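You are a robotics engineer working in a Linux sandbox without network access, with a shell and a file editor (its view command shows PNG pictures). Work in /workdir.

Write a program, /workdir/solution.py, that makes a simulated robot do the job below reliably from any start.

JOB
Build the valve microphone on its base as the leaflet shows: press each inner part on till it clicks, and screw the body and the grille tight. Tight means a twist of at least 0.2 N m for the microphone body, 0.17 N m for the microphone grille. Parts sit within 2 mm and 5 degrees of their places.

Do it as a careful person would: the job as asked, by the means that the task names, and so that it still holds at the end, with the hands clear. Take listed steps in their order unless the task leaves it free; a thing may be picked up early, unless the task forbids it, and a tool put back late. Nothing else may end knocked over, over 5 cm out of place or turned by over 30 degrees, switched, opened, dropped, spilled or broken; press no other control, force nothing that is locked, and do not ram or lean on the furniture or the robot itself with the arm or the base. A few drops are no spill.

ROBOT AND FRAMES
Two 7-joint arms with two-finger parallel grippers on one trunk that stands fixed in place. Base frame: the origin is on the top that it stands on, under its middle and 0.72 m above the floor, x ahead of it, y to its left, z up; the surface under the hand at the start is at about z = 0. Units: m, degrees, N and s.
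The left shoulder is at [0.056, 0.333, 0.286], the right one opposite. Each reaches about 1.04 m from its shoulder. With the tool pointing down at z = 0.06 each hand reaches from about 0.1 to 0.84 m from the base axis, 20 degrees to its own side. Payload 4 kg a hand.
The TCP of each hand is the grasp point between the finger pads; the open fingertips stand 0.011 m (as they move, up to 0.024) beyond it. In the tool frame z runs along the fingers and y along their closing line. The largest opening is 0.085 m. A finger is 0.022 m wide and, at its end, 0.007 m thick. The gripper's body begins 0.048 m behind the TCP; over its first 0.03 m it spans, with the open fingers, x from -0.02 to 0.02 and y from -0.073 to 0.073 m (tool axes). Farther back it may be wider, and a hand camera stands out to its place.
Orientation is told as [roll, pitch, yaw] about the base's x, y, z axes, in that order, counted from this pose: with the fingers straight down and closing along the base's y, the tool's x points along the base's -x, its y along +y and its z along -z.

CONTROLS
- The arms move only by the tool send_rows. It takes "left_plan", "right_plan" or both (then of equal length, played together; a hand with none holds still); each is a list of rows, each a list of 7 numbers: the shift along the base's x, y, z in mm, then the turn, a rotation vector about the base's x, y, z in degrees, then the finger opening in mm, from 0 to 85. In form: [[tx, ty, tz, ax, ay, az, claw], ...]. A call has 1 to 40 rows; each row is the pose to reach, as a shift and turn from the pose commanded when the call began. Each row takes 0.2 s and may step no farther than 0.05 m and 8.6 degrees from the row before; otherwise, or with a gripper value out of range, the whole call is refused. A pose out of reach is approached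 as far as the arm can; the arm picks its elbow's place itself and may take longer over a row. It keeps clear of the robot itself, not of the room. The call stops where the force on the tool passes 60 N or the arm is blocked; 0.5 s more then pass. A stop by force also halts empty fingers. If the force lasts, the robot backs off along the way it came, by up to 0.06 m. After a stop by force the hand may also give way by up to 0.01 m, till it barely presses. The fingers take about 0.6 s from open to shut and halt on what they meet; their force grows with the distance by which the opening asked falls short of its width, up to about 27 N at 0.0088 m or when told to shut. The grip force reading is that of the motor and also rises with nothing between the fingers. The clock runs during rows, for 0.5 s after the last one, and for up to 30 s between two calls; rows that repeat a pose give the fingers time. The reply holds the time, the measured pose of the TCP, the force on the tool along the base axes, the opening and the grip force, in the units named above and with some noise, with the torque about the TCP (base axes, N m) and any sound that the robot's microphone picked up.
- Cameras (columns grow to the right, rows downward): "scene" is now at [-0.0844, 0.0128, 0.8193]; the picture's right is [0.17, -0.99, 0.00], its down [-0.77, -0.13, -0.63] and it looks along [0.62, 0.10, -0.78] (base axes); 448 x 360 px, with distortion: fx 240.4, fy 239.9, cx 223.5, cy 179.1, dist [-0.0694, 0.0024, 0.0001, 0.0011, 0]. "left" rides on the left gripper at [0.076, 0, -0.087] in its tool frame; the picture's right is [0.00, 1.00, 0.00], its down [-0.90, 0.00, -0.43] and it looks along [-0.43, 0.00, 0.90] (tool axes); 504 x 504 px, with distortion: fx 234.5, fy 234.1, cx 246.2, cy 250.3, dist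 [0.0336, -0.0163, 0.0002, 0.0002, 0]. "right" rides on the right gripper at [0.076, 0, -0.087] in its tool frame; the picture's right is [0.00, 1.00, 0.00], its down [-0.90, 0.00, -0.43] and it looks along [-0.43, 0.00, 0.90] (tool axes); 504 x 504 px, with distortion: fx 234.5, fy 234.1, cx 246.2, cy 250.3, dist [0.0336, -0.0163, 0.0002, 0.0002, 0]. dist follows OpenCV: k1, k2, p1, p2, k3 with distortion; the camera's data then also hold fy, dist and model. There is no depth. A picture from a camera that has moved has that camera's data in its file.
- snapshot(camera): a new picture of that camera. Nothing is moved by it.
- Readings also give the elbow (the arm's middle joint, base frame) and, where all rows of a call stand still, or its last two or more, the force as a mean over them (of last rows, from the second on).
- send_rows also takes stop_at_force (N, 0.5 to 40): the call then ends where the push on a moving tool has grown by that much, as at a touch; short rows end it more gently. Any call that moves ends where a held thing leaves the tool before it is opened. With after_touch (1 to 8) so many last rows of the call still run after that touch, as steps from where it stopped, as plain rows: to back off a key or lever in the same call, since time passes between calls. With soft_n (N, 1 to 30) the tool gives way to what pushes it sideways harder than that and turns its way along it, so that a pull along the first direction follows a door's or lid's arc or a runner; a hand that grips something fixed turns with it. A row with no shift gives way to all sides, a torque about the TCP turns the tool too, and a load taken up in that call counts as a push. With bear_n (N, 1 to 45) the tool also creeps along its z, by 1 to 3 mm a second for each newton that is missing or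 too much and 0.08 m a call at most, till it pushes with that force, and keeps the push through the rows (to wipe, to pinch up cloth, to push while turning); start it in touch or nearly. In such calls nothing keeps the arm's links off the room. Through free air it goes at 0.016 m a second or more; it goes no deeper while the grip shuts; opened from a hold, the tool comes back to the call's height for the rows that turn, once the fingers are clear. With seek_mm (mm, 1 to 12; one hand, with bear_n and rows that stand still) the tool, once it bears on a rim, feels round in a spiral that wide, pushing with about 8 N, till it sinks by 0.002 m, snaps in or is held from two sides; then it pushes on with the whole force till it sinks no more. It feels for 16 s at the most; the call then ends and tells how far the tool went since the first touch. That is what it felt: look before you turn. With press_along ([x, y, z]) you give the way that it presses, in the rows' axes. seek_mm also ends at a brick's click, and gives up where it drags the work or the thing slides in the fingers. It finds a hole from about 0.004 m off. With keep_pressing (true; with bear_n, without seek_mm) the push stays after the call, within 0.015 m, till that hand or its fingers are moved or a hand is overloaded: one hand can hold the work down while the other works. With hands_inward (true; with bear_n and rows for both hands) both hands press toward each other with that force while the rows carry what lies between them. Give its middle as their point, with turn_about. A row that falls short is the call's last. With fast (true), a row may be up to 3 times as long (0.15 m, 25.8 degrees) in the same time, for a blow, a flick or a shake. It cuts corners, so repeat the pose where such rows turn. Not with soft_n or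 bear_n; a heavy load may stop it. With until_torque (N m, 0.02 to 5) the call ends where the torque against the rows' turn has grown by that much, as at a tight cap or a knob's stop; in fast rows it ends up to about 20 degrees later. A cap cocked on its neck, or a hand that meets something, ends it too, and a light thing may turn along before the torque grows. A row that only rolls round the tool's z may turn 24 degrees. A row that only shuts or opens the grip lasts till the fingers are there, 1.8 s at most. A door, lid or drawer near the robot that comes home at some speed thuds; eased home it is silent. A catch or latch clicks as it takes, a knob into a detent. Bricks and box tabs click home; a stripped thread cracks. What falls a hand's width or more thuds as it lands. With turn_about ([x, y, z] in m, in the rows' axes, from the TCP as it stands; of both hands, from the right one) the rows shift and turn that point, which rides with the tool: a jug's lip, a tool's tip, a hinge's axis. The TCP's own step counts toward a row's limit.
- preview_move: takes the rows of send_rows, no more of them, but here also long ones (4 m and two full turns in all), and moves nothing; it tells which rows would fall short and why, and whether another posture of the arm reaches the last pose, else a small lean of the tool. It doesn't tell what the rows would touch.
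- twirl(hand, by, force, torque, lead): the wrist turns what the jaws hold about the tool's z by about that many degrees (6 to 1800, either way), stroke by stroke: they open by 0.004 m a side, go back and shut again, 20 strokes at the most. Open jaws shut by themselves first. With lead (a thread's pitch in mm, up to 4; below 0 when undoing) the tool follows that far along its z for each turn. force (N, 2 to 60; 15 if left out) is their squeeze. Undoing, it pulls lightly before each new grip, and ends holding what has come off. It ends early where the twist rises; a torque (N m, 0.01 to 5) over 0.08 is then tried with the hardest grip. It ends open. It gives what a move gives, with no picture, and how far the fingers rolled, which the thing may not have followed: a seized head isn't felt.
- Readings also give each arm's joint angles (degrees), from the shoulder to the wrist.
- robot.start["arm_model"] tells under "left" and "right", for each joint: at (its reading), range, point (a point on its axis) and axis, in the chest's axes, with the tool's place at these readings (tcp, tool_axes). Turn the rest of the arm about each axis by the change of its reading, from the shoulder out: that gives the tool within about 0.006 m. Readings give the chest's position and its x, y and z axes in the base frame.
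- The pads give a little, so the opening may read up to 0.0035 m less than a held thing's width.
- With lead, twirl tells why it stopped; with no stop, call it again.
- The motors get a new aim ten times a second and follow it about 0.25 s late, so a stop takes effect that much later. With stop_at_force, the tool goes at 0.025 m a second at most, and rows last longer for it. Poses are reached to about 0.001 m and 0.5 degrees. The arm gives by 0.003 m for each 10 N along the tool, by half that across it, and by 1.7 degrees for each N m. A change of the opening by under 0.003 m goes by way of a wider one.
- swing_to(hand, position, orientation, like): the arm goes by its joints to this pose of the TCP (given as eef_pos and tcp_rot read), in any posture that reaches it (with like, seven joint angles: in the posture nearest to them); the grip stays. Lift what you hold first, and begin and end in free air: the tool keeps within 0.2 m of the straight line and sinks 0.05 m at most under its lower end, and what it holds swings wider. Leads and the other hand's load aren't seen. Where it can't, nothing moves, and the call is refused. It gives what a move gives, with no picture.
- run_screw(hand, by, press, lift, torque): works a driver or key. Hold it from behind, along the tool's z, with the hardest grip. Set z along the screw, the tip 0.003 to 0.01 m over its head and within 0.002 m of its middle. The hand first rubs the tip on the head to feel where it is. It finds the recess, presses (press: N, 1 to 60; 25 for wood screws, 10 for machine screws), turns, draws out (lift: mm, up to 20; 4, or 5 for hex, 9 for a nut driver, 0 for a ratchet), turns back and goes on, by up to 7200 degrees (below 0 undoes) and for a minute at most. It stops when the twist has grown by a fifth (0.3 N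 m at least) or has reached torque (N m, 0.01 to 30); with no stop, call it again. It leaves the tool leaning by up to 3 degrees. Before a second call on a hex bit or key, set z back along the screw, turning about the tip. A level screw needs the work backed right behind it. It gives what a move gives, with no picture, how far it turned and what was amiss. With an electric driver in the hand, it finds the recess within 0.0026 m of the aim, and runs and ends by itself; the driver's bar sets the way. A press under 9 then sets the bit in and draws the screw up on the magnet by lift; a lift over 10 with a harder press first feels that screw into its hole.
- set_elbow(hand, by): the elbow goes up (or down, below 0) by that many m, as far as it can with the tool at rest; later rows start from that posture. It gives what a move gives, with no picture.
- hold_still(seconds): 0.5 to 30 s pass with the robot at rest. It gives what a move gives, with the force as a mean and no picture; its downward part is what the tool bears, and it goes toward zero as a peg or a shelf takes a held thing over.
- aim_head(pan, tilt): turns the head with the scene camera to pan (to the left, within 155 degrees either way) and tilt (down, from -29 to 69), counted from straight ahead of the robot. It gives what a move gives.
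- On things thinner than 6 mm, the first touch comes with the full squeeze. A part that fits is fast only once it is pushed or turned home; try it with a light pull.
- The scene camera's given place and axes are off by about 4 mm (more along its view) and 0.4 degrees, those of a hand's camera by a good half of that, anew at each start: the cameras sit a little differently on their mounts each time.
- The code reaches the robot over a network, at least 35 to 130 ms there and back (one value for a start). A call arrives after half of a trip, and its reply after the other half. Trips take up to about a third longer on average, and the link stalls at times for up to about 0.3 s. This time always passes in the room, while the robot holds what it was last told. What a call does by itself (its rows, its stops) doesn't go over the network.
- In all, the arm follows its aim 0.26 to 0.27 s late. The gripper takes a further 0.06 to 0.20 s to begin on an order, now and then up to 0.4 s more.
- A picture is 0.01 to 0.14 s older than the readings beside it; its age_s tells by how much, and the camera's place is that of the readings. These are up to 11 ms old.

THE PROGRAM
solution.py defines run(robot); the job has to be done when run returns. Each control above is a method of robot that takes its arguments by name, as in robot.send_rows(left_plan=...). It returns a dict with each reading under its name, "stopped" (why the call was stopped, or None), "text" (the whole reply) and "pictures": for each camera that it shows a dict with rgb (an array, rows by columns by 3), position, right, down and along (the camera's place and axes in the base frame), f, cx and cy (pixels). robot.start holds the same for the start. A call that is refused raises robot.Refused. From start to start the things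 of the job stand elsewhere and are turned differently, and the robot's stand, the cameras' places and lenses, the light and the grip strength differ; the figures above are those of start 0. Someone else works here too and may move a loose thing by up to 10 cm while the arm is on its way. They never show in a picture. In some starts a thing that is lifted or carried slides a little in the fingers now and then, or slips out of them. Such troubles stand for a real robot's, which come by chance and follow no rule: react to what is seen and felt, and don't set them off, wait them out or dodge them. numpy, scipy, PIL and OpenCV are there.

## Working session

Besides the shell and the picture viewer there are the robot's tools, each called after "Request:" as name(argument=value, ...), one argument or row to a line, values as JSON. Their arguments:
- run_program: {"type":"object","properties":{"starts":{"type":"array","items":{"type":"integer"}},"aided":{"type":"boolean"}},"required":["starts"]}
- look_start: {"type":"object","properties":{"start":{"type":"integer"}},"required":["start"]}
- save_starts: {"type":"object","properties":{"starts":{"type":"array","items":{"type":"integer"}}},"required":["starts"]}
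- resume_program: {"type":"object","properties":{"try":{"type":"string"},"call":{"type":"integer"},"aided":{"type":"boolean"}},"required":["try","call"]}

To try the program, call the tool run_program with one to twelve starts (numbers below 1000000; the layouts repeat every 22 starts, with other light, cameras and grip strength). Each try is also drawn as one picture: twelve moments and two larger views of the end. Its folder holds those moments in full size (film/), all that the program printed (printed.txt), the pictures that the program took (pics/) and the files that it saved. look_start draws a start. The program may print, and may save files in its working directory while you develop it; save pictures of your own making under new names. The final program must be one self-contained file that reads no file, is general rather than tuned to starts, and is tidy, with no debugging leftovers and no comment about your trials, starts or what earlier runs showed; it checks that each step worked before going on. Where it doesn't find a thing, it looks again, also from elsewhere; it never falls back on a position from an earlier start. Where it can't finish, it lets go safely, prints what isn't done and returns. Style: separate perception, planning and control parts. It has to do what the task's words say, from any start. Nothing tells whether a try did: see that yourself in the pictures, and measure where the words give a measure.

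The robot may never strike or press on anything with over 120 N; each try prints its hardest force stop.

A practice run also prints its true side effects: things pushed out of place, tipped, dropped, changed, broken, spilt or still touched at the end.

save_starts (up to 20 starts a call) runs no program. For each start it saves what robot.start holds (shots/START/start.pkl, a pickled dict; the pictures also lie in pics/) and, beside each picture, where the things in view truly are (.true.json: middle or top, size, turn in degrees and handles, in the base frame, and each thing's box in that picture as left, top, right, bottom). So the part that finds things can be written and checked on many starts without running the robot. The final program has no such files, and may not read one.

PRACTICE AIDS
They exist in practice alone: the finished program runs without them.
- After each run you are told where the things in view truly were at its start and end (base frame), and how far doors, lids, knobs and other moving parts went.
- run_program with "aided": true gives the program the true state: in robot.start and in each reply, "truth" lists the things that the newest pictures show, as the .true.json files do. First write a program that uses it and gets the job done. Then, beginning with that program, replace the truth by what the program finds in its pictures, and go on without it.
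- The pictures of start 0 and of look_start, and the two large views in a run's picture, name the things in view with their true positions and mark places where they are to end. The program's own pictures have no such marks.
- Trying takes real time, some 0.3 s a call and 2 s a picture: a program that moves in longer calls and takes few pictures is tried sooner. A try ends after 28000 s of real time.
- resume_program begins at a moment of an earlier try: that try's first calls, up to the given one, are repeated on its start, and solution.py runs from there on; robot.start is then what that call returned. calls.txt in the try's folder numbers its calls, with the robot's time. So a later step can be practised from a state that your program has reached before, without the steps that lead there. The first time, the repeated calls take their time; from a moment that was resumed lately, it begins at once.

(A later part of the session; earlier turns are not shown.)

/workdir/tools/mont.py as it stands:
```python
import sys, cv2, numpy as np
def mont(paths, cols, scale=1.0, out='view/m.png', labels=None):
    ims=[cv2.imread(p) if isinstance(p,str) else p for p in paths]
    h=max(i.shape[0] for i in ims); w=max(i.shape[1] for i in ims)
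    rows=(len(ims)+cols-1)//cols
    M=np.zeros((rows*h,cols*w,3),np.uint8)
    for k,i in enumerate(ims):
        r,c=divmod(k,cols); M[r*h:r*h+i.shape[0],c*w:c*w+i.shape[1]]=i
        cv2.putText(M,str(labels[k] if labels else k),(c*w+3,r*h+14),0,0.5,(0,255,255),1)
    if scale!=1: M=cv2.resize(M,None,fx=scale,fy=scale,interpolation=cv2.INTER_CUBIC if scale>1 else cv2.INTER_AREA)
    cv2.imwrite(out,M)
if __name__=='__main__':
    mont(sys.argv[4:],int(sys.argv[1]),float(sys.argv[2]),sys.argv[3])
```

```bash
cd /workdir; python3 - <<'EOF'
import json,pickle
short={'microphone base':'base','output transformer':'trafo','round circuit board':'pcb','microphone valve':'valve','valve damper':'damp','microphone body':'body','capsule mount':'mount','microphone capsule':'caps','microphone grille':'grille','microphone leaflet':'leaf','microphone insides board':'iboard','microphone shell board':'sboard'}
for s in list(range(22))+[22,23,24,25,39]:
    T={}
    for c in ['scene','left','right']:
        for t in json.load(open(f'shots/{s}/pics/000_{c}.true.json'))['things']: T[t['name']]=t
    print('==',s, '; '.join(f"{short.get(n,n)} {t['centre'][0]:.2f},{t['centre'][1]:.2f},{t['centre'][2]:.3f}"+(f" T{t['tilt']}" if t['tilt'] else '')+(f" y{t['yaw']:.0f}" if 'leaf' in n else '') for n,t in sorted(T.items(),key=lambda kv:list(short).index(kv[0]) if kv[0] in short else 99)))
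EOF
```

```text
== 0 base 0.58,0.27,0.018; trafo 0.83,0.32,0.017; pcb 0.77,0.17,0.010; damp 0.59,0.02,0.008; body 0.40,0.33,0.057; mount 0.34,0.24,0.011; caps 0.34,0.13,0.033; grille 0.37,0.05,0.046; sboard 0.34,0.12,0.010
== 1 base 0.49,0.20,0.018; trafo 0.67,0.13,0.017; pcb 0.75,0.18,0.019; valve 0.80,0.28,0.027; damp 0.94,0.14,0.008; body 0.39,0.05,0.057; mount 0.26,0.02,0.011; caps 0.31,0.19,0.024; grille 0.20,0.28,0.037; leaf 0.61,-0.19,0.133 y179; sboard 0.22,0.13,0.010
== 2 base 0.57,-0.10,0.018; trafo 0.46,-0.51,0.017; pcb 0.45,-0.41,0.019; valve 0.46,-0.25,0.027; damp 0.39,-0.42,0.012 T19; body 0.35,0.03,0.057; mount 0.46,0.15,0.020; caps 0.34,0.26,0.024; grille 0.59,0.16,0.037; leaf 0.18,-0.04,0.133 y86; iboard 0.48,-0.39,0.009; sboard 0.48,0.23,0.010
== 3 base 0.19,0.13,0.018; trafo 0.18,0.50,0.015 T90; pcb 0.31,0.53,0.010; valve 0.18,0.32,0.036; damp 0.13,0.27,0.008; body 0.30,-0.25,0.066; mount 0.08,-0.24,0.011; caps 0.14,-0.35,0.024; grille 0.22,-0.04,0.037; leaf 0.55,0.13,0.133 y-95; iboard 0.22,0.39,0.009
== 4 base 0.51,-0.02,0.018; trafo 0.28,-0.25,0.020 T22; pcb 0.12,-0.14,0.014 T35; valve 0.33,-0.23,0.027; damp 0.40,0.09,0.008; body 0.68,0.26,0.066; mount 0.70,0.18,0.020; caps 0.46,0.20,0.024; grille 0.54,0.17,0.037; leaf 0.22,0.21,0.133 y44; iboard 0.24,-0.15,0.009; sboard 0.69,0.26,0.010
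== 5 base 0.47,0.12,0.018; trafo 0.27,-0.14,0.026; pcb 0.37,0.01,0.010; valve 0.30,0.08,0.027; damp 0.48,-0.21,0.008; body 0.80,0.23,0.057; mount 0.79,0.38,0.015 T18; caps 0.68,0.13,0.024; grille 0.63,0.20,0.037; leaf 0.28,0.28,0.133 y51; iboard 0.25,-0.15,0.009; sboard 0.70,0.32,0.010
== 6 base 0.60,0.13,0.018; trafo 0.67,-0.00,0.017; pcb 0.77,0.29,0.010; valve 0.58,0.02,0.027; damp 0.73,0.13,0.008; body 0.35,0.26,0.057; mount 0.17,-0.01,0.011; caps 0.10,0.15,0.024; grille 0.50,0.30,0.037; leaf 0.54,-0.18,0.133 y-167; sboard 0.22,0.13,0.010
== 7 base 0.16,-0.14,0.018; trafo 0.19,0.02,0.017; pcb 0.33,0.27,0.010; valve 0.17,0.28,0.027; damp 0.12,0.06,0.008; body 0.38,-0.43,0.026 T90; mount 0.29,-0.32,0.011; caps 0.19,-0.32,0.024; grille 0.30,-0.06,0.037; leaf 0.50,-0.04,0.133 y-103; sboard 0.22,-0.43,0.010
== 8 base 0.42,0.05,0.018; trafo 0.80,0.12,0.026; pcb 0.71,0.02,0.010; valve 0.51,0.24,0.027; damp 0.86,0.14,0.017; body 0.48,0.31,0.057; mount 0.24,0.28,0.011; caps 0.27,-0.00,0.024; grille 0.43,0.22,0.037; leaf 0.60,-0.20,0.133 y178; sboard 0.20,0.12,0.010
== 9 base 0.60,0.20,0.018; trafo 0.66,0.06,0.017; pcb 0.73,0.34,0.010; valve 0.72,0.09,0.010 T90; damp 0.82,0.28,0.008; body 0.44,0.11,0.057; mount 0.36,0.03,0.011; caps 0.53,0.09,0.024; grille 0.48,0.01,0.037; leaf 0.56,-0.17,0.133 y-172; sboard 0.25,0.21,0.010
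== 10 base 0.60,0.23,0.018; trafo 0.61,0.07,0.017; pcb 0.72,0.08,0.010; valve 0.92,0.25,0.027; damp 0.91,0.07,0.017; body 0.14,0.00,0.057; mount 0.36,0.14,0.011; caps 0.13,0.18,0.024; grille 0.19,0.13,0.046; leaf 0.59,-0.20,0.133 y178; sboard 0.22,0.14,0.010
== 11 base 0.43,-0.06,0.018; trafo 0.41,-0.36,0.026; pcb 0.61,-0.19,0.010; valve 0.36,-0.18,0.027; damp 0.44,-0.23,0.008; body 0.65,0.28,0.057; mount 0.39,0.30,0.020; caps 0.65,0.11,0.024; grille 0.68,0.00,0.037; leaf 0.18,0.00,0.133 y87; iboard 0.48,-0.41,0.009; sboard 0.46,0.24,0.010
== 12 base 0.29,-0.02,0.018; trafo 0.06,0.21,0.017; pcb 0.20,0.39,0.010 T3; valve 0.36,0.22,0.027; damp 0.09,0.13,0.008; body 0.26,-0.17,0.057; mount 0.24,-0.26,0.020; caps 0.06,-0.17,0.024; grille 0.37,-0.28,0.037; leaf 0.51,0.08,0.133 y-89; iboard 0.23,0.30,0.009; sboard 0.22,-0.33,0.010
== 13 base 0.24,0.00,0.018; trafo 0.22,0.15,0.017; pcb 0.09,0.14,0.010; valve 0.11,-0.05,0.027; damp 0.23,0.24,0.017; body 0.20,-0.15,0.057; mount 0.31,-0.28,0.015 T19; caps 0.22,-0.34,0.033; grille 0.30,-0.41,0.046; leaf 0.50,0.06,0.133 y-103; sboard 0.23,-0.36,0.010
== 14 base 0.57,0.28,0.018; pcb 0.81,0.27,0.010; valve 0.69,0.18,0.027; damp 0.59,0.14,0.008; body 0.43,0.02,0.057; mount 0.29,0.07,0.020; caps 0.28,0.00,0.024; grille 0.34,0.26,0.037; leaf 0.57,-0.19,0.133 y-164; sboard 0.22,0.13,0.010
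== 15 base 0.09,-0.19,0.018; trafo 0.22,0.22,0.017; pcb 0.21,0.10,0.019; valve 0.15,-0.02,0.027; damp 0.33,0.18,0.008; body 0.26,-0.42,0.057; mount 0.12,-0.58,0.020; caps 0.25,-0.33,0.024; grille 0.36,-0.22,0.037; leaf 0.55,-0.22,0.133 y-80; iboard 0.22,0.09,0.009; sboard 0.16,-0.58,0.010
== 16 base 0.47,0.03,0.018; trafo 0.16,-0.08,0.015 T90; pcb 0.30,0.02,0.010; valve 0.35,-0.18,0.027; damp 0.35,-0.03,0.008; body 0.59,0.10,0.057; mount 0.74,0.12,0.011; caps 0.62,0.03,0.024; grille 0.52,0.17,0.037; leaf 0.22,0.19,0.133 y46; iboard 0.20,-0.20,0.009; sboard 0.64,0.27,0.010
== 17 base 0.59,0.25,0.018; trafo 0.92,0.18,0.026; pcb 0.48,-0.01,0.010; valve 0.74,0.29,0.027; damp 0.82,0.26,0.008; body 0.22,-0.04,0.026 T90; mount 0.14,0.22,0.017 T31; caps 0.32,0.05,0.024; grille 0.41,0.09,0.037; leaf 0.51,-0.18,0.133 y-170; sboard 0.21,0.13,0.010
== 18 base 0.41,0.23,0.018; trafo 0.73,0.25,0.017; pcb 0.88,0.08,0.010; valve 0.51,0.02,0.027; damp 0.39,0.08,0.008; body -0.02,0.17,0.057; mount 0.15,0.25,0.015 T17; caps 0.37,-0.00,0.024; grille 0.29,0.02,0.037; leaf 0.53,-0.19,0.133 y180; iboard 0.73,0.12,0.009; sboard 0.13,0.15,0.010
== 19 base 0.52,0.13,0.018; trafo 0.51,-0.14,0.017; pcb 0.36,-0.13,0.019; valve 0.35,-0.04,0.027; damp 0.27,-0.23,0.014 T30; body 0.89,0.24,0.057; mount 0.73,0.43,0.017 T31; caps 0.60,0.40,0.024; grille 0.79,0.10,0.037; leaf 0.25,0.23,0.133 y36; iboard 0.28,-0.12,0.009; sboard 0.71,0.33,0.010
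== 20 base 0.47,0.06,0.018; trafo 0.64,0.12,0.020 T20; pcb 0.89,0.03,0.010; valve 0.57,0.26,0.027; damp 0.73,0.06,0.017; body 0.24,0.30,0.026 T90; mount 0.24,0.09,0.011; caps 0.31,0.07,0.024; grille 0.17,0.01,0.037; leaf 0.49,-0.17,0.133 y177; sboard 0.12,0.14,0.010
== 21 base 0.49,-0.09,0.018; trafo 0.32,-0.33,0.017; pcb 0.56,-0.31,0.010; valve 0.53,-0.45,0.027; damp 0.35,-0.23,0.008; body 0.40,0.04,0.057; mount 0.50,0.12,0.016 T26; caps 0.54,0.05,0.024; grille 0.38,0.27,0.046; leaf 0.18,-0.05,0.133 y87; iboard 0.43,-0.44,0.009; sboard 0.42,0.20,0.010
== 22 base 0.58,0.27,0.018; trafo 0.83,0.32,0.017; pcb 0.77,0.17,0.010; valve 1.01,0.03,0.027; damp 0.59,0.02,0.008; body 0.40,0.33,0.057; mount 0.34,0.24,0.011; caps 0.34,0.13,0.033; grille 0.37,0.05,0.046; leaf 0.75,-0.18,0.133 y-159; sboard 0.34,0.12,0.010
== 23 base 0.49,0.20,0.018; trafo 0.67,0.13,0.017; pcb 0.75,0.18,0.019; valve 0.80,0.28,0.027; damp 0.94,0.14,0.008; body 0.39,0.05,0.057; mount 0.26,0.02,0.011; caps 0.31,0.19,0.024; grille 0.20,0.28,0.037; leaf 0.61,-0.19,0.133 y179; sboard 0.22,0.13,0.010
== 24 base 0.57,-0.10,0.018; trafo 0.46,-0.51,0.017; pcb 0.45,-0.41,0.019; valve 0.46,-0.25,0.027; damp 0.39,-0.42,0.012 T19; body 0.35,0.03,0.057; mount 0.46,0.15,0.020; caps 0.34,0.26,0.024; grille 0.59,0.16,0.037; leaf 0.18,-0.04,0.133 y86; iboard 0.48,-0.39,0.009; sboard 0.48,0.23,0.010
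== 25 base 0.19,0.13,0.018; pcb 0.31,0.53,0.010; valve 0.18,0.32,0.036; damp 0.13,0.27,0.008; body 0.30,-0.25,0.066; mount 0.08,-0.24,0.011; caps 0.14,-0.35,0.024; grille 0.22,-0.04,0.037; leaf 0.55,0.13,0.133 y-95; iboard 0.22,0.39,0.009; sboard 0.21,-0.23,0.010
== 39 base 0.59,0.25,0.018; trafo 0.92,0.18,0.026; pcb 0.48,-0.01,0.010; valve 0.74,0.29,0.027; damp 0.82,0.26,0.008; body 0.22,-0.04,0.026 T90; mount 0.14,0.22,0.017 T31; caps 0.32,0.05,0.024; grille 0.41,0.09,0.037; leaf 0.51,-0.18,0.133 y-170; sboard 0.21,0.13,0.010
```

```bash
cd /workdir; mkdir -p exp; cat > exp/lib0.py <<'EOF'
import numpy as np, cv2, json, pickle, time
from scipy.spatial.transform import Rotation as Rot
R0=np.diag([-1.,1,-1])
def rpy2R(r): return Rot.from_euler('xyz',r,degrees=True).as_matrix()@R0
def R2rpy(R): return Rot.from_matrix(R@R0.T).as_euler('xyz',degrees=True)
CAM_T=np.array([0.076,0,-0.087])
def short(r):
    return r['text']
class Arm:
    def __init__(s,robot,side):
        s.robot=robot; s.side=side; s.update(robot.start); s.cp=s.p.copy(); s.cR=s.R.copy(); s.claw=min(85,s.open*1000)
    def update(s,r):
        s.r=r; k=s.side
        s.p=np.array(r[k+'_eef_pos']); s.R=rpy2R(r[k+'_tcp_rot']); s.open=r[k+'_opening']; s.F=np.array(r[k+'_wrist_force']); s.M=np.array(r[k+'_moment']); s.q=r[k+'_joint angles']
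    def rows(s,p,R,claw,step=0.045,astep=8,hold=0):
        d=p-s.cp; rv=Rot.from_matrix(R@s.cR.T).as_rotvec(degrees=True)
        n=max(1,int(np.ceil(np.linalg.norm(d)/step)),int(np.ceil(np.linalg.norm(rv)/astep)))
        rows=[[*(d*1000*i/n),*(rv*i/n),claw] for i in range(1,n+1)]
        rows+= [rows[-1]]*hold
        return [[float(x) for x in r] for r in rows]
    def move(s,p=None,R=None,claw=None,step=0.045,astep=8,hold=0,say=False,**kw):
        p=s.cp if p is None else np.array(p,float); R=s.cR if R is None else R
        if claw is not None: s.claw=claw
        r=s.robot.send_rows(**{s.side+'_plan':s.rows(p,R,s.claw,step,astep,hold)},**kw)
        s.update(r)
        if r['stopped'] or kw or np.linalg.norm(s.p-p)>0.003: s.cp=s.p.copy(); s.cR=s.R.copy()
        else: s.cp=p.copy(); s.cR=R.copy()
        if say or r['stopped']: print('MOVE',s.side,np.round(p,4),kw,'\n',r['text'])
        return r
    def swing(s,p,R,**kw):
        r=s.robot.swing_to(hand=s.side,position=[float(x) for x in p],orientation=[float(x) for x in R2rpy(R)],**kw)
        s.update(r); s.cp=s.p.copy(); s.cR=s.R.copy(); return r
    def snap(s):
        r=s.robot.snapshot(camera=s.side); return r
def truth(r): return {t['name']:t for t in (r['truth'] if isinstance(r['truth'],list) else r['truth']['things'])}
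EOF
cat > exp/e1.py <<'EOF'
def run(robot):
    print(robot.start.get('truth'))
    L=Arm(robot,'left'); Rr=Arm(robot,'right')
    c=np.array([0.47,0.066,0.133]); yaw=-13
    Rz=Rot.from_euler('z',yaw,degrees=True).as_matrix()
    n=Rz@np.array([-0.89,0,0.454]); u=Rz@np.array([0,1,0]); v=Rz@np.array([0.454,0,0.89])
    R=rpy2R([0,-37.5,yaw])
    L.move([0.3,0.06,0.38])
    first=True
    for d,a,b in [(0.26,0,0.0),(0.15,0.12,0.04),(0.15,0.04,0.04),(0.15,-0.04,0.04),(0.15,-0.12,0.04),(0.15,-0.12,-0.04),(0.15,-0.04,-0.04),(0.15,0.04,-0.04),(0.15,0.12,-0.04)]:
        cam=c+n*d+u*a+v*b
        r=L.move(cam-R@CAM_T,R,say=first)
        print(list(r.keys()), list(r['pictures']))
        r=L.snap()
        if first: print(r['text'],list(r.keys()))
        first=False
EOF
cat exp/lib0.py exp/e1.py > solution.py
```

```text
(no output)
```

Request:
run_program(
  starts=[13],
  aided=true,
)

```text
start 13: the program ran to its end; ended at 16 s after 19 calls; force stops 0; side effects: none; picture: runs/003_start13/film.png
truly, at the start (base frame, m): microphone base middle [0.244, 0.001, 0.018], turned -87.0 degrees; output transformer middle [0.217, 0.146, 0.017], turned 173.0 degrees; round circuit board middle [0.085, 0.144, 0.01], turned 141.0 degrees; microphone valve middle [0.113, -0.049, 0.027], turned 94.0 degrees; valve damper middle [0.225, 0.242, 0.017], turned 147.0 degrees; microphone body middle [0.202, -0.149, 0.057], turned 65.0 degrees; capsule mount middle [0.312, -0.28, 0.015], turned 6.0 degrees; microphone capsule middle [0.224, -0.34, 0.033], turned -116.0 degrees; microphone grille middle [0.299, -0.406, 0.046], turned 20.0 degrees; microphone leaflet middle [0.498, 0.061, 0.133], turned -103.0 degrees; microphone shell board middle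 [0.231, -0.361, 0.01], turned -74.0 degrees
truly, at the end (base frame, m): microphone base middle [0.244, 0.001, 0.018], turned -87.0 degrees; output transformer middle [0.217, 0.146, 0.017], turned 173.0 degrees; round circuit board middle [0.085, 0.144, 0.01], turned 141.0 degrees; microphone valve middle [0.113, -0.049, 0.027], turned 94.0 degrees; valve damper middle [0.225, 0.242, 0.017], turned 147.0 degrees; microphone body middle [0.202, -0.149, 0.057], turned 65.0 degrees; capsule mount middle [0.312, -0.28, 0.015], turned 6.0 degrees; microphone capsule middle [0.224, -0.34, 0.033], turned -116.0 degrees; microphone grille middle [0.299, -0.406, 0.046], turned 20.0 degrees; microphone leaflet middle [0.498, 0.061, 0.133], turned -103.0 degrees; microphone insides board middle [0.218, 0.318, 0.009], turned -92.0 degrees; microphone shell board middle [0.231, -0.361, 0.01], turned -74.0 degrees
ce', 'left_joint angles', 'left_elbow', 'right_eef_pos', 'right_tcp_rot', 'right_wrist_force', 'right_moment', 'right_opening', 'right_grasp_force', 'right_joint angles', 'right_elbow', "left joints allow a turn about the tool's z of", 'chest position', 'chest axes', 'head pan, tilt', 'truth', 'pictures'] []
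['stopped', 'text', 'time_s', 'left_eef_pos', 'left_tcp_rot', 'left_wrist_force', 'left_moment', 'left_opening', 'left_grasp_force', 'left_joint angles', 'left_elbow', 'right_eef_pos', 'right_tcp_rot', 'right_wrist_force', 'right_moment', 'right_opening', 'right_grasp_force', 'right_joint angles', 'right_elbow', "left joints allow a turn about the tool's z of", 'chest position', 'chest axes', 'head pan, tilt', 'truth', 'pictures'] []
['stopped', 'text', 'time_s', 'left_eef_pos', 'left_tcp_rot', 'left_wrist_force', 'left_moment', 'left_opening', 'left_grasp_force', 'left_joint angles', 'left_elbow', 'right_eef_pos', 'right_tcp_rot', 'right_wrist_force', 'right_moment', 'right_opening', 'right_grasp_force', 'right_joint angles', 'right_elbow', "left joints allow a turn about the tool's z of", 'chest position', 'chest axes', 'head pan, tilt', 'truth', 'pictures'] []
['stopped', 'text', 'time_s', 'left_eef_pos', 'left_tcp_rot', 'left_wrist_force', 'left_moment', 'left_opening', 'left_grasp_force', 'left_joint angles', 'left_elbow', 'right_eef_pos', 'right_tcp_rot', 'right_wrist_force', 'right_moment', 'right_opening', 'right_grasp_force', 'right_joint angles', 'right_elbow', "left joints allow a turn about the tool's z of", 'chest position', 'chest axes', 'head pan, tilt', 'truth', 'pictures'] []
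['stopped', 'text', 'time_s', 'left_eef_pos', 'left_tcp_rot', 'left_wrist_force', 'left_moment', 'left_opening', 'left_grasp_force', 'left_joint angles', 'left_elbow', 'right_eef_pos', 'right_tcp_rot', 'right_wrist_force', 'right_moment', 'right_opening', 'right_grasp_force', 'right_joint angles', 'right_elbow', "left joints allow a turn about the tool's z of", 'chest position', 'chest axes', 'head pan, tilt', 'truth', 'pictures'] []
['stopped', 'text', 'time_s', 'left_eef_pos', 'left_tcp_rot', 'left_wrist_force', 'left_moment', 'left_opening', 'left_grasp_force', 'left_joint angles', 'left_elbow', 'right_eef_pos', 'right_tcp_rot', 'right_wrist_force', 'right_moment', 'right_opening', 'right_grasp_force', 'right_joint angles', 'right_elbow', "left joints allow a turn about the tool's z of", 'chest position', 'chest axes', 'head pan, tilt', 'truth', 'pictures'] []
```

```bash
cd /workdir; ls runs/*/ runs/*/pics | head -70; head -c 6000 runs/003_start13/printed.txt; cat runs/003_start13/calls.txt
```

```text
runs/003_start13/:
calls.txt
film
film.png
pics
printed.txt
solution.py

runs/003_start13/pics:
000_left.json
000_left.png
000_right.json
000_right.png
000_scene.json
000_scene.png
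003_left.json
003_left.png
006_left.json
006_left.png
008_left.json
008_left.png
010_left.json
010_left.png
012_left.json
012_left.png
015_left.json
015_left.png
017_left.json
017_left.png
019_left.json
019_left.png
021_left.json
021_left.png
[{'name': 'microphone base', 'centre': [0.244, 0.001, 0.018], 'size': [0.15, 0.15, 0.035], 'yaw': -87.0, 'tilt': 0, 'foot_top_z': [0.0, 0.035]}, {'name': 'output transformer', 'centre': [0.217, 0.146, 0.017], 'size': [0.03, 0.03, 0.033], 'yaw': 173.0, 'tilt': 0, 'foot_top_z': [0.0, 0.033]}, {'name': 'round circuit board', 'centre': [0.085, 0.144, 0.01], 'size': [0.041, 0.041, 0.02], 'yaw': 141.0, 'tilt': 0, 'foot_top_z': [0.0, 0.02]}, {'name': 'microphone valve', 'centre': [0.113, -0.049, 0.027], 'size': [0.021, 0.021, 0.053], 'yaw': 94.0, 'tilt': 0, 'foot_top_z': [0.0, 0.053]}, {'name': 'valve damper', 'centre': [0.225, 0.242, 0.017], 'size': [0.029, 0.029, 0.015], 'yaw': 147.0, 'tilt': 0, 'foot_top_z': [0.009, 0.024]}, {'name': 'microphone body', 'centre': [0.202, -0.149, 0.057], 'size': [0.052, 0.052, 0.113], 'yaw': 65.0, 'tilt': 0, 'foot_top_z': [0.0, 0.113]}, {'name': 'capsule mount', 'centre': [0.312, -0.28, 0.015], 'size': [0.041, 0.041, 0.021], 'yaw': 6.0, 'tilt': 19, 'foot_top_z': [-0.003, 0.033]}, {'name': 'microphone capsule', 'centre': [0.224, -0.34, 0.033], 'size': [0.034, 0.014, 0.048], 'yaw': -116.0, 'tilt': 0, 'foot_top_z': [0.009, 0.057]}, {'name': 'microphone grille', 'centre': [0.299, -0.406, 0.046], 'size': [0.052, 0.052, 0.074], 'yaw': 20.0, 'tilt': 0, 'foot_top_z': [0.009, 0.084]}, {'name': 'microphone leaflet', 'centre': [0.498, 0.061, 0.133], 'size': [0.42, 0.193, 0.265], 'yaw': -103.0, 'tilt': 0, 'foot_top_z': [0.0, 0.265]}, {'name': 'microphone shell board', 'centre': [0.231, -0.361, 0.01], 'size': [0.17, 0.17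, 0.019], 'yaw': -74.0, 'tilt': 0, 'foot_top_z': [0.0, 0.019]}]
MOVE left [0.3549 0.0926 0.2283] {} 
 time_s: 4.2
left_eef_pos: [0.3524, 0.0916, 0.223]
left_tcp_rot: [0.2, -37.1, -13.1]
left_wrist_force: [-0.2, 0.1, 0.2]
left_moment: [0.04, 0.04, 0.0]
left_opening: 0.0854
left_grasp_force: 0.2
left_joint angles: [29.4, 4.1, -32.5, 135.3, 65.9, 32.2, 76.6]
left_elbow: [0.0866, 0.324, 0.703]
right_eef_pos: [0.4486, -0.3066, 0.2849]
right_tcp_rot: [0.0, 0.0, 0.0]
right_wrist_force: [-0.5, -0.4, 0.2]
right_moment: [-0.02, 0.01, 0.01]
right_opening: 0.0852
right_grasp_force: 0.0
right_joint angles: [-47.4, 40.0, -89.5, 94.8, 40.1, 86.0, 134.7]
right_elbow: [0.2302, -0.5357, 0.6142]
left joints allow a turn about the tool's z of: [100.0, -250.0]
chest position: [-0.0001, -0.0, 0.2859]
chest axes: [[1.0, 0.0, 0.0], [0.0, 1.0, 0.0], [0.0, 0.0, 1.0]]
head pan, tilt: [-5.6, 63.9]
['stopped', 'text', 'time_s', 'left_eef_pos', 'left_tcp_rot', 'left_wrist_force', 'left_moment', 'left_opening', 'left_grasp_force', 'left_joint angles', 'left_elbow', 'right_eef_pos', 'right_tcp_rot', 'right_wrist_force', 'right_moment', 'right_opening', 'right_grasp_force', 'right_joint angles', 'right_elbow', "left joints allow a turn about the tool's z of", 'chest position', 'chest axes', 'head pan, tilt', 'truth', 'pictures'] []
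taken ['stopped', 'text', 'taken', 'truth', 'pictures']
['stopped', 'text', 'time_s', 'left_eef_pos', 'left_tcp_rot', 'left_wrist_force', 'left_moment', 'left_opening', 'left_grasp_force', 'left_joint angles', 'left_elbow', 'right_eef_pos', 'right_tcp_rot', 'right_wrist_force', 'right_moment', 'right_opening', 'right_grasp_force', 'right_joint angles', 'right_elbow', "left joints allow a turn about the tool's z of", 'chest position', 'chest axes', 'head pan, tilt', 'truth', 'pictures'] []
['stopped', 'text', 'time_s', 'left_eef_pos', 'left_tcp_rot', 'left_wrist_force', 'left_moment', 'left_opening', 'left_grasp_force', 'left_joint angles', 'left_elbow', 'right_eef_pos', 'right_tcp_rot', 'right_wrist_force', 'right_moment', 'right_opening', 'right_grasp_force', 'right_joint angles', 'right_elbow', "left joints allow a turn about the tool's z of", 'chest position', 'chest axes', 'head pan, tilt', 'truth', 'pictures'] []
['stopped', 'text', 'time_s', 'left_eef_pos', 'left_tcp_rot', 'left_wrist_force', 'left_moment', 'left_opening', 'left_grasp_force', 'left_joint angles', 'left_elbow', 'right_eef_pos', 'right_tcp_rot', 'right_wrist_force', 'right_moment', 'right_opening', 'right_grasp_force', 'right_joint angles', 'right_elbow', "left joints allow a turn about the tool's z of", 'chest position', 'chest axes', 'head pan, tilt', 'truth', 'pictures'] []
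['stopped', 'text', 'time_s', 'left_eef_pos', 'left_tcp_rot', 'left_wrist_force', 'left_moment', 'left_opening', 'left_grasp_force', 'left_joint angles', 'left_elbow', 'right_eef_pos', 'right_tcp_rot', 'right_wrist_force', 'right_moment', 'right_opening', 'right_grasp_force', 'right_joint angles', 'right_elbow', "left joints allow a turn about the tool's z of", 'chest position', 'chest axes', 'head pan, tilt', 'truth', 'pictures'] []
['stopped', 'text', 'time_s', 'left_eef_pos', 'left_tcp_rot', 'left_wrist_force', 'left_moment', 'left_opening', 'left_grasp_force', 'left_joint angles', 'left_elbow', 'right_eef_pos', 'right_tcp_rot', 'right_wrist_force', 'right_moment', 'right_opening', 'right_grasp_force', 'right_joint angles', 'right_elbow', "left joints allow a turn about the tool's z of", 'chest position', 'chest axes', 'head pan, tilt', 'truth', 'pictures'] []
['stopped', 'text', 'time_s', 'left_eef_pos', 'left_tcp_rot', 'left_wrist_force', 'left_moment', 'left_opening', 'left_grasp_force', 'left_joint angles', 'left_elbow', 'right_eef_pos', 'right_tcp_rot', 'right_wrist_force', 'right_moment', 'right_opening', 'right_grasp_force', 'right_joint angles', 'right_elbow', "left joints allow a turn about the tool's z of", 'chest position', 'chest axes', 'head pan, tilt', 'truth', 'pictures'] []
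['stopped', 'text', 'time_s', 'left_eef_pos', 'left_tcp_rot', 'left_wrist_force', 'left_moment', 'left_opening', 'left_grasp_force', 'left_joint angles', 'left_elbow', 'right_eef_pos', 'right_tcp_rot', 'right_wrist_force', 'right_moment', 'right_opening', 'right_grasp_force', 'right_joint angles', 'right_elbow', "left joints allow a turn about the tool's z of", 'chest position', 'chest axes', 'head pan, tilt', 'truth', 'pictures']1 2.0 s send_rows
2 4.2 s send_rows
3 4.3 s snapshot
4 6.5 s send_rows
5 6.6 s snapshot
6 8.4 s send_rows
7 8.4 s snapshot
8 9.4 s send_rows
9 9.5 s snapshot
10 10.6 s send_rows
11 10.6 s snapshot
12 12.4 s send_rows
13 12.5 s snapshot
14 13.5 s send_rows
15 13.5 s snapshot
16 14.5 s send_rows
17 14.6 s snapshot
18 15.6 s send_rows
19 15.7 s snapshot
```

View /workdir/runs/003_start13/film.png

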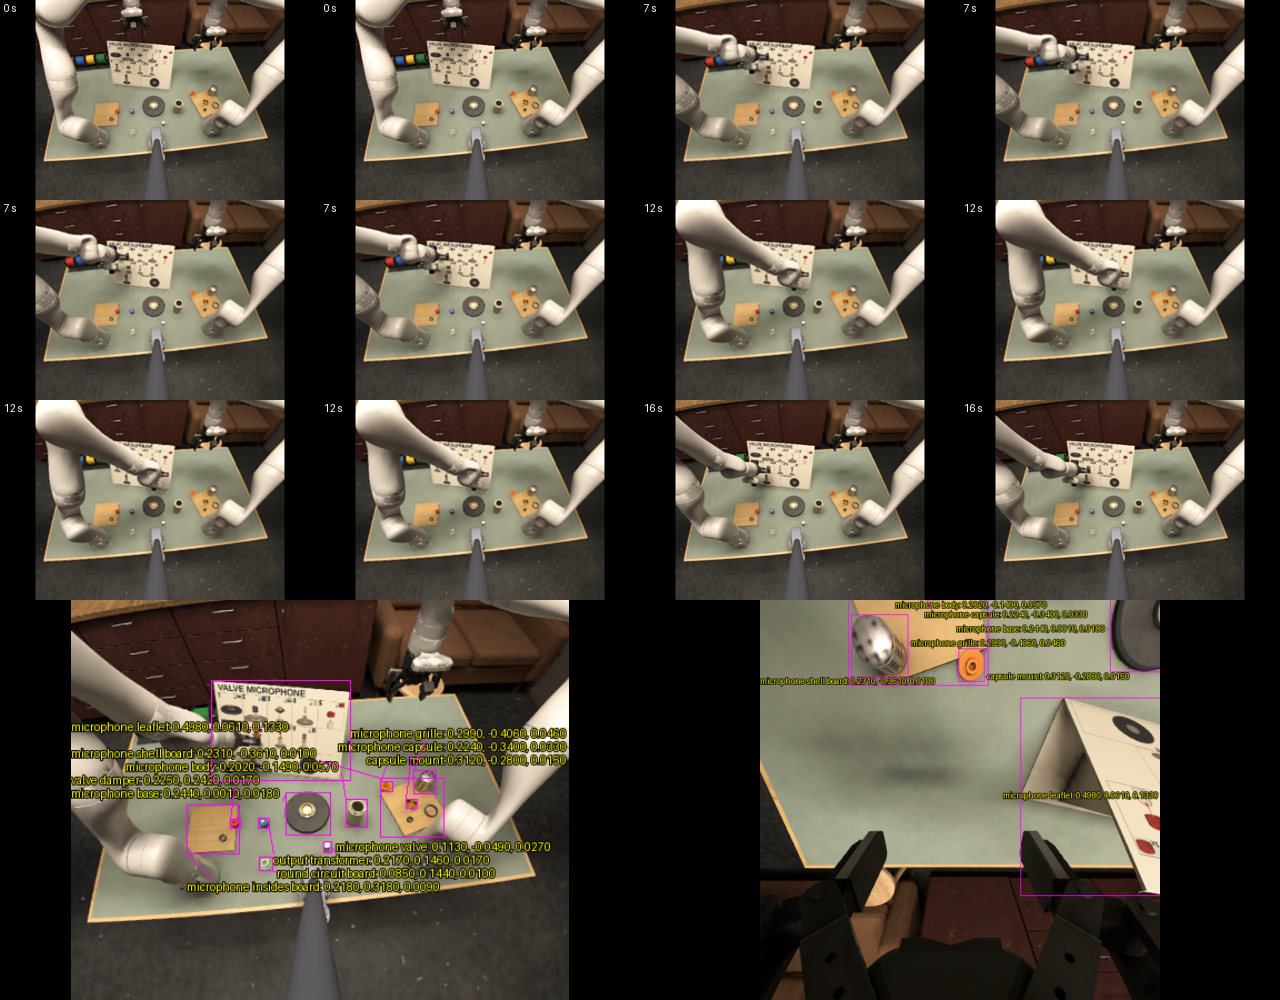

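```bash
cd /workdir; python3 - <<'EOF'
import sys; sys.path.insert(0,'tools')
from mont import mont
import cv2,glob
fs=sorted(glob.glob('runs/003_start13/pics/0*_left.png'))[1:]
ims=[cv2.imread(f)[::-1,::-1].copy() for f in fs]
mont(ims,3,1.2,'view/leaf.png')
EOF
```

```text
(no output)
```

View /workdir/view/leaf.png

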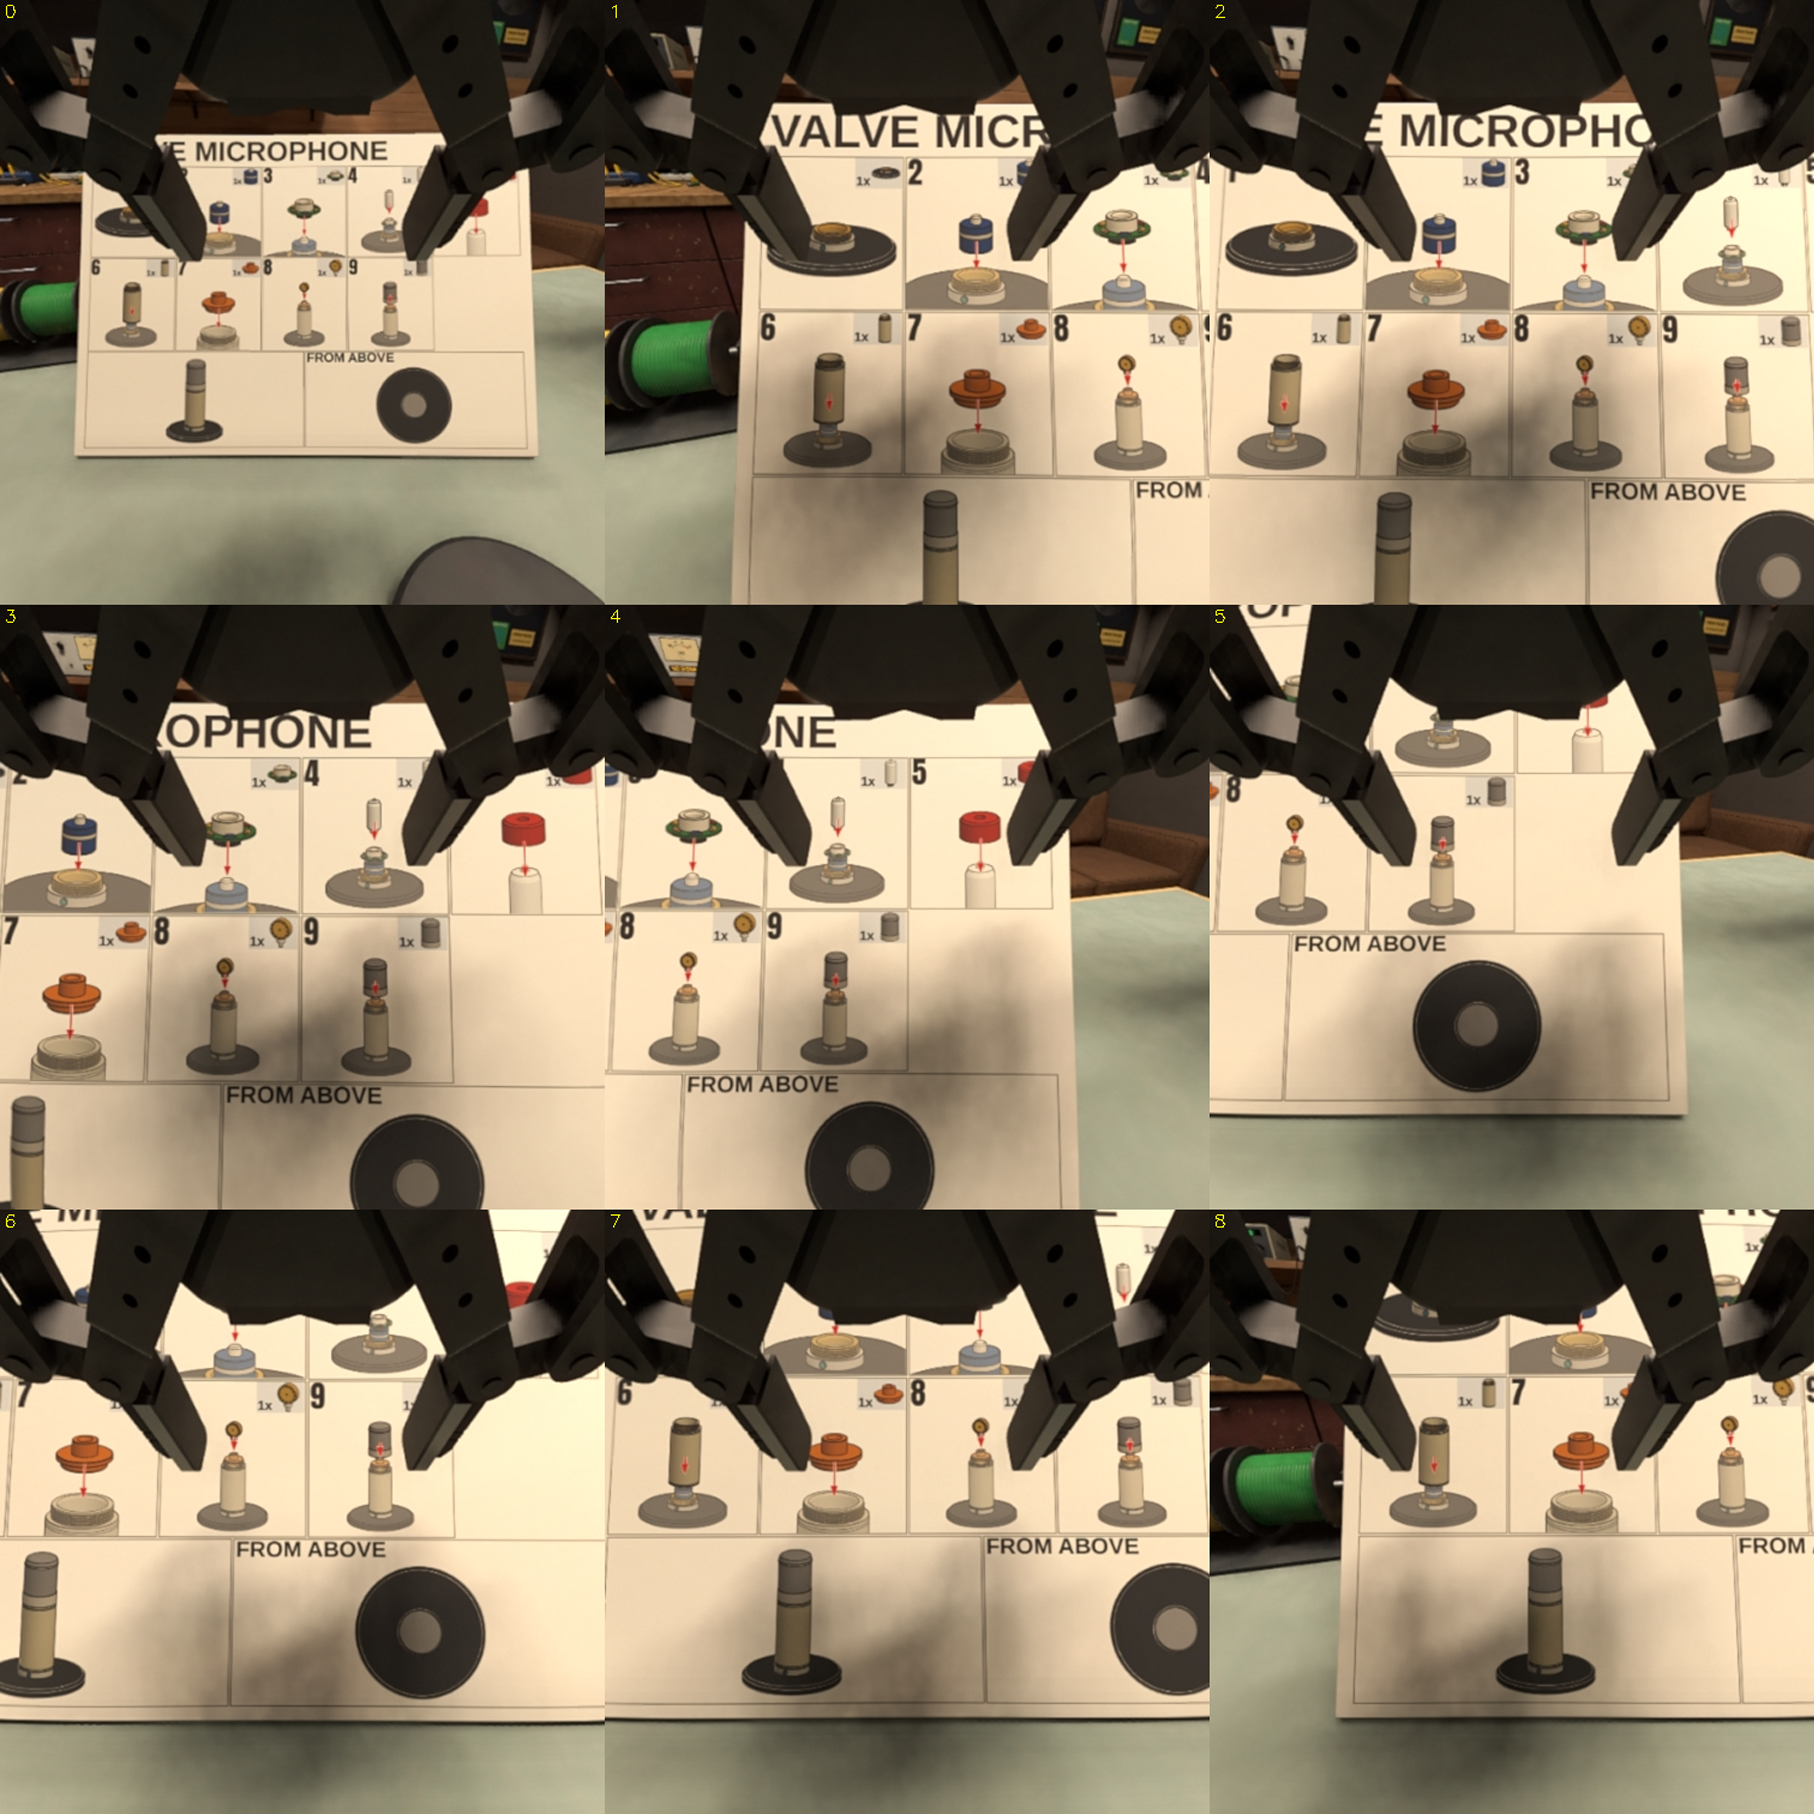

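```bash
cd /workdir; cat > exp/e2.py <<'EOF'
def run(robot):
    T=truth(robot.start)
    L=Arm(robot,'left'); Rr=Arm(robot,'right')
    log=[]
    def look(A,name,views):
        t=T[name]; c=np.array(t['centre']); top=t['foot_top_z'][1]
        A.move([A.cp[0],A.cp[1],0.25]); A.move([c[0],c[1],0.25],rpy2R([0,0,0]))
        for pitch,yaw,d in views:
            R=rpy2R([0,pitch,yaw])
            along=R@np.array([-0.43,0,0.9026]); down=R@np.array([-0.9026,0,-0.43])
            cam=c-d*(along-0.15*down)
            p=cam-R@CAM_T
            if p[2]<0.04: print('low',name,p); continue
            r=A.move(p,R,hold=1)
            s=A.snap(); pic=s['pictures'][A.side]
            log.append((name,pic,A.p,A.R,t))
        A.move([A.cp[0],A.cp[1],0.25]); A.move(None,rpy2R([0,0,0]))
    V=lambda d:[(20,0,d+0.035),(-10,0,d),(-45,0,d)]
    Rr.move([0.4,-0.45,0.35])
    for n,d in [('microphone base',0.14),('microphone capsule',0.10),('microphone grille',0.14),('microphone body',0.17),('capsule mount',0.11)]:
        look(L,n,V(d) if n not in ('microphone base','capsule mount') else V(d)[:2]+[(-25,0,d)])
    L.move([0.45,0.45,0.35])
    for n,d in [('round circuit board',0.11),('valve damper',0.11),('microphone valve',0.12),('output transformer',0.11)]:
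        look(Rr,n,V(d)[:2]+[(-35,30 if 'valve' not in n else 70,d)])
    pickle.dump(log,open('log.pkl','wb'))
EOF
cat exp/lib0.py exp/e2.py > solution.py
```

```text
(no output)
```

Request:
run_program(
  starts=[11],
  aided=true,
)

```text
start 11: the program ran to its end; ended at 131 s after 88 calls; force stops 0; side effects: none; picture: runs/004_start11/film.png
truly, at the start (base frame, m): microphone base middle [0.43, -0.059, 0.018], turned 87.0 degrees; output transformer middle [0.408, -0.363, 0.026], turned 61.0 degrees; round circuit board middle [0.613, -0.188, 0.01], turned -164.0 degrees; microphone valve middle [0.362, -0.184, 0.027], turned 62.0 degrees; valve damper middle [0.437, -0.232, 0.008], turned 127.0 degrees; microphone body middle [0.645, 0.281, 0.057], turned -126.0 degrees; capsule mount middle [0.389, 0.302, 0.02], turned 59.0 degrees; microphone capsule middle [0.647, 0.106, 0.024], turned -26.0 degrees; microphone grille middle [0.684, 0.001, 0.037], turned 110.0 degrees; microphone shell board middle [0.464, 0.245, 0.01], turned 89.0 degrees; microphone insides board middle [0.481, -0.409, 0.009], turned 92.0 degrees; microphone leaflet middle [0.185, 0.003, 0.133], turned 87.0 degrees
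truly, at the end (base frame, m): microphone base middle [0.43, -0.059, 0.018], turned 87.0 degrees; output transformer middle [0.408, -0.363, 0.026], turned 61.0 degrees; round circuit board middle [0.613, -0.188, 0.01], turned -164.0 degrees; microphone valve middle [0.362, -0.184, 0.027], turned 62.0 degrees; valve damper middle [0.437, -0.232, 0.008], turned 127.0 degrees; microphone body middle [0.645, 0.281, 0.057], turned -126.0 degrees; capsule mount middle [0.389, 0.302, 0.02], turned 59.0 degrees; microphone capsule middle [0.647, 0.106, 0.024], turned -26.0 degrees; microphone grille middle [0.684, 0.001, 0.037], turned 110.0 degrees; microphone insides board middle [0.481, -0.409, 0.009], turned 92.0 degrees; microphone shell board middle [0.464, 0.245, 0.01], turned 89.0 degrees
low round circuit board [ 0.65256515 -0.188       0.03665639]
low valve damper [ 0.47656515 -0.232       0.03465639]
```

```bash
cd /workdir; ls runs/004_start11; python3 - <<'EOF'
import sys; sys.path.insert(0,'tools')
from mont import mont
import cv2,glob,pickle,numpy as np
log=pickle.load(open('runs/004_start11/log.pkl','rb'))
ims=[]
for n,p,_,_,t in log:
    im=p['rgb'][:,:,::-1]
    ims.append(cv2.resize(im[215-120:215+120,246-120:246+120][::-1,::-1],None,fx=2,fy=2,interpolation=cv2.INTER_CUBIC))
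mont(ims[:12],4,1,'view/a.png'); mont(ims[12:],4,1,'view/b.png')
EOF
```

```text
calls.txt
film
film.png
log.pkl
pics
printed.txt
solution.py
```

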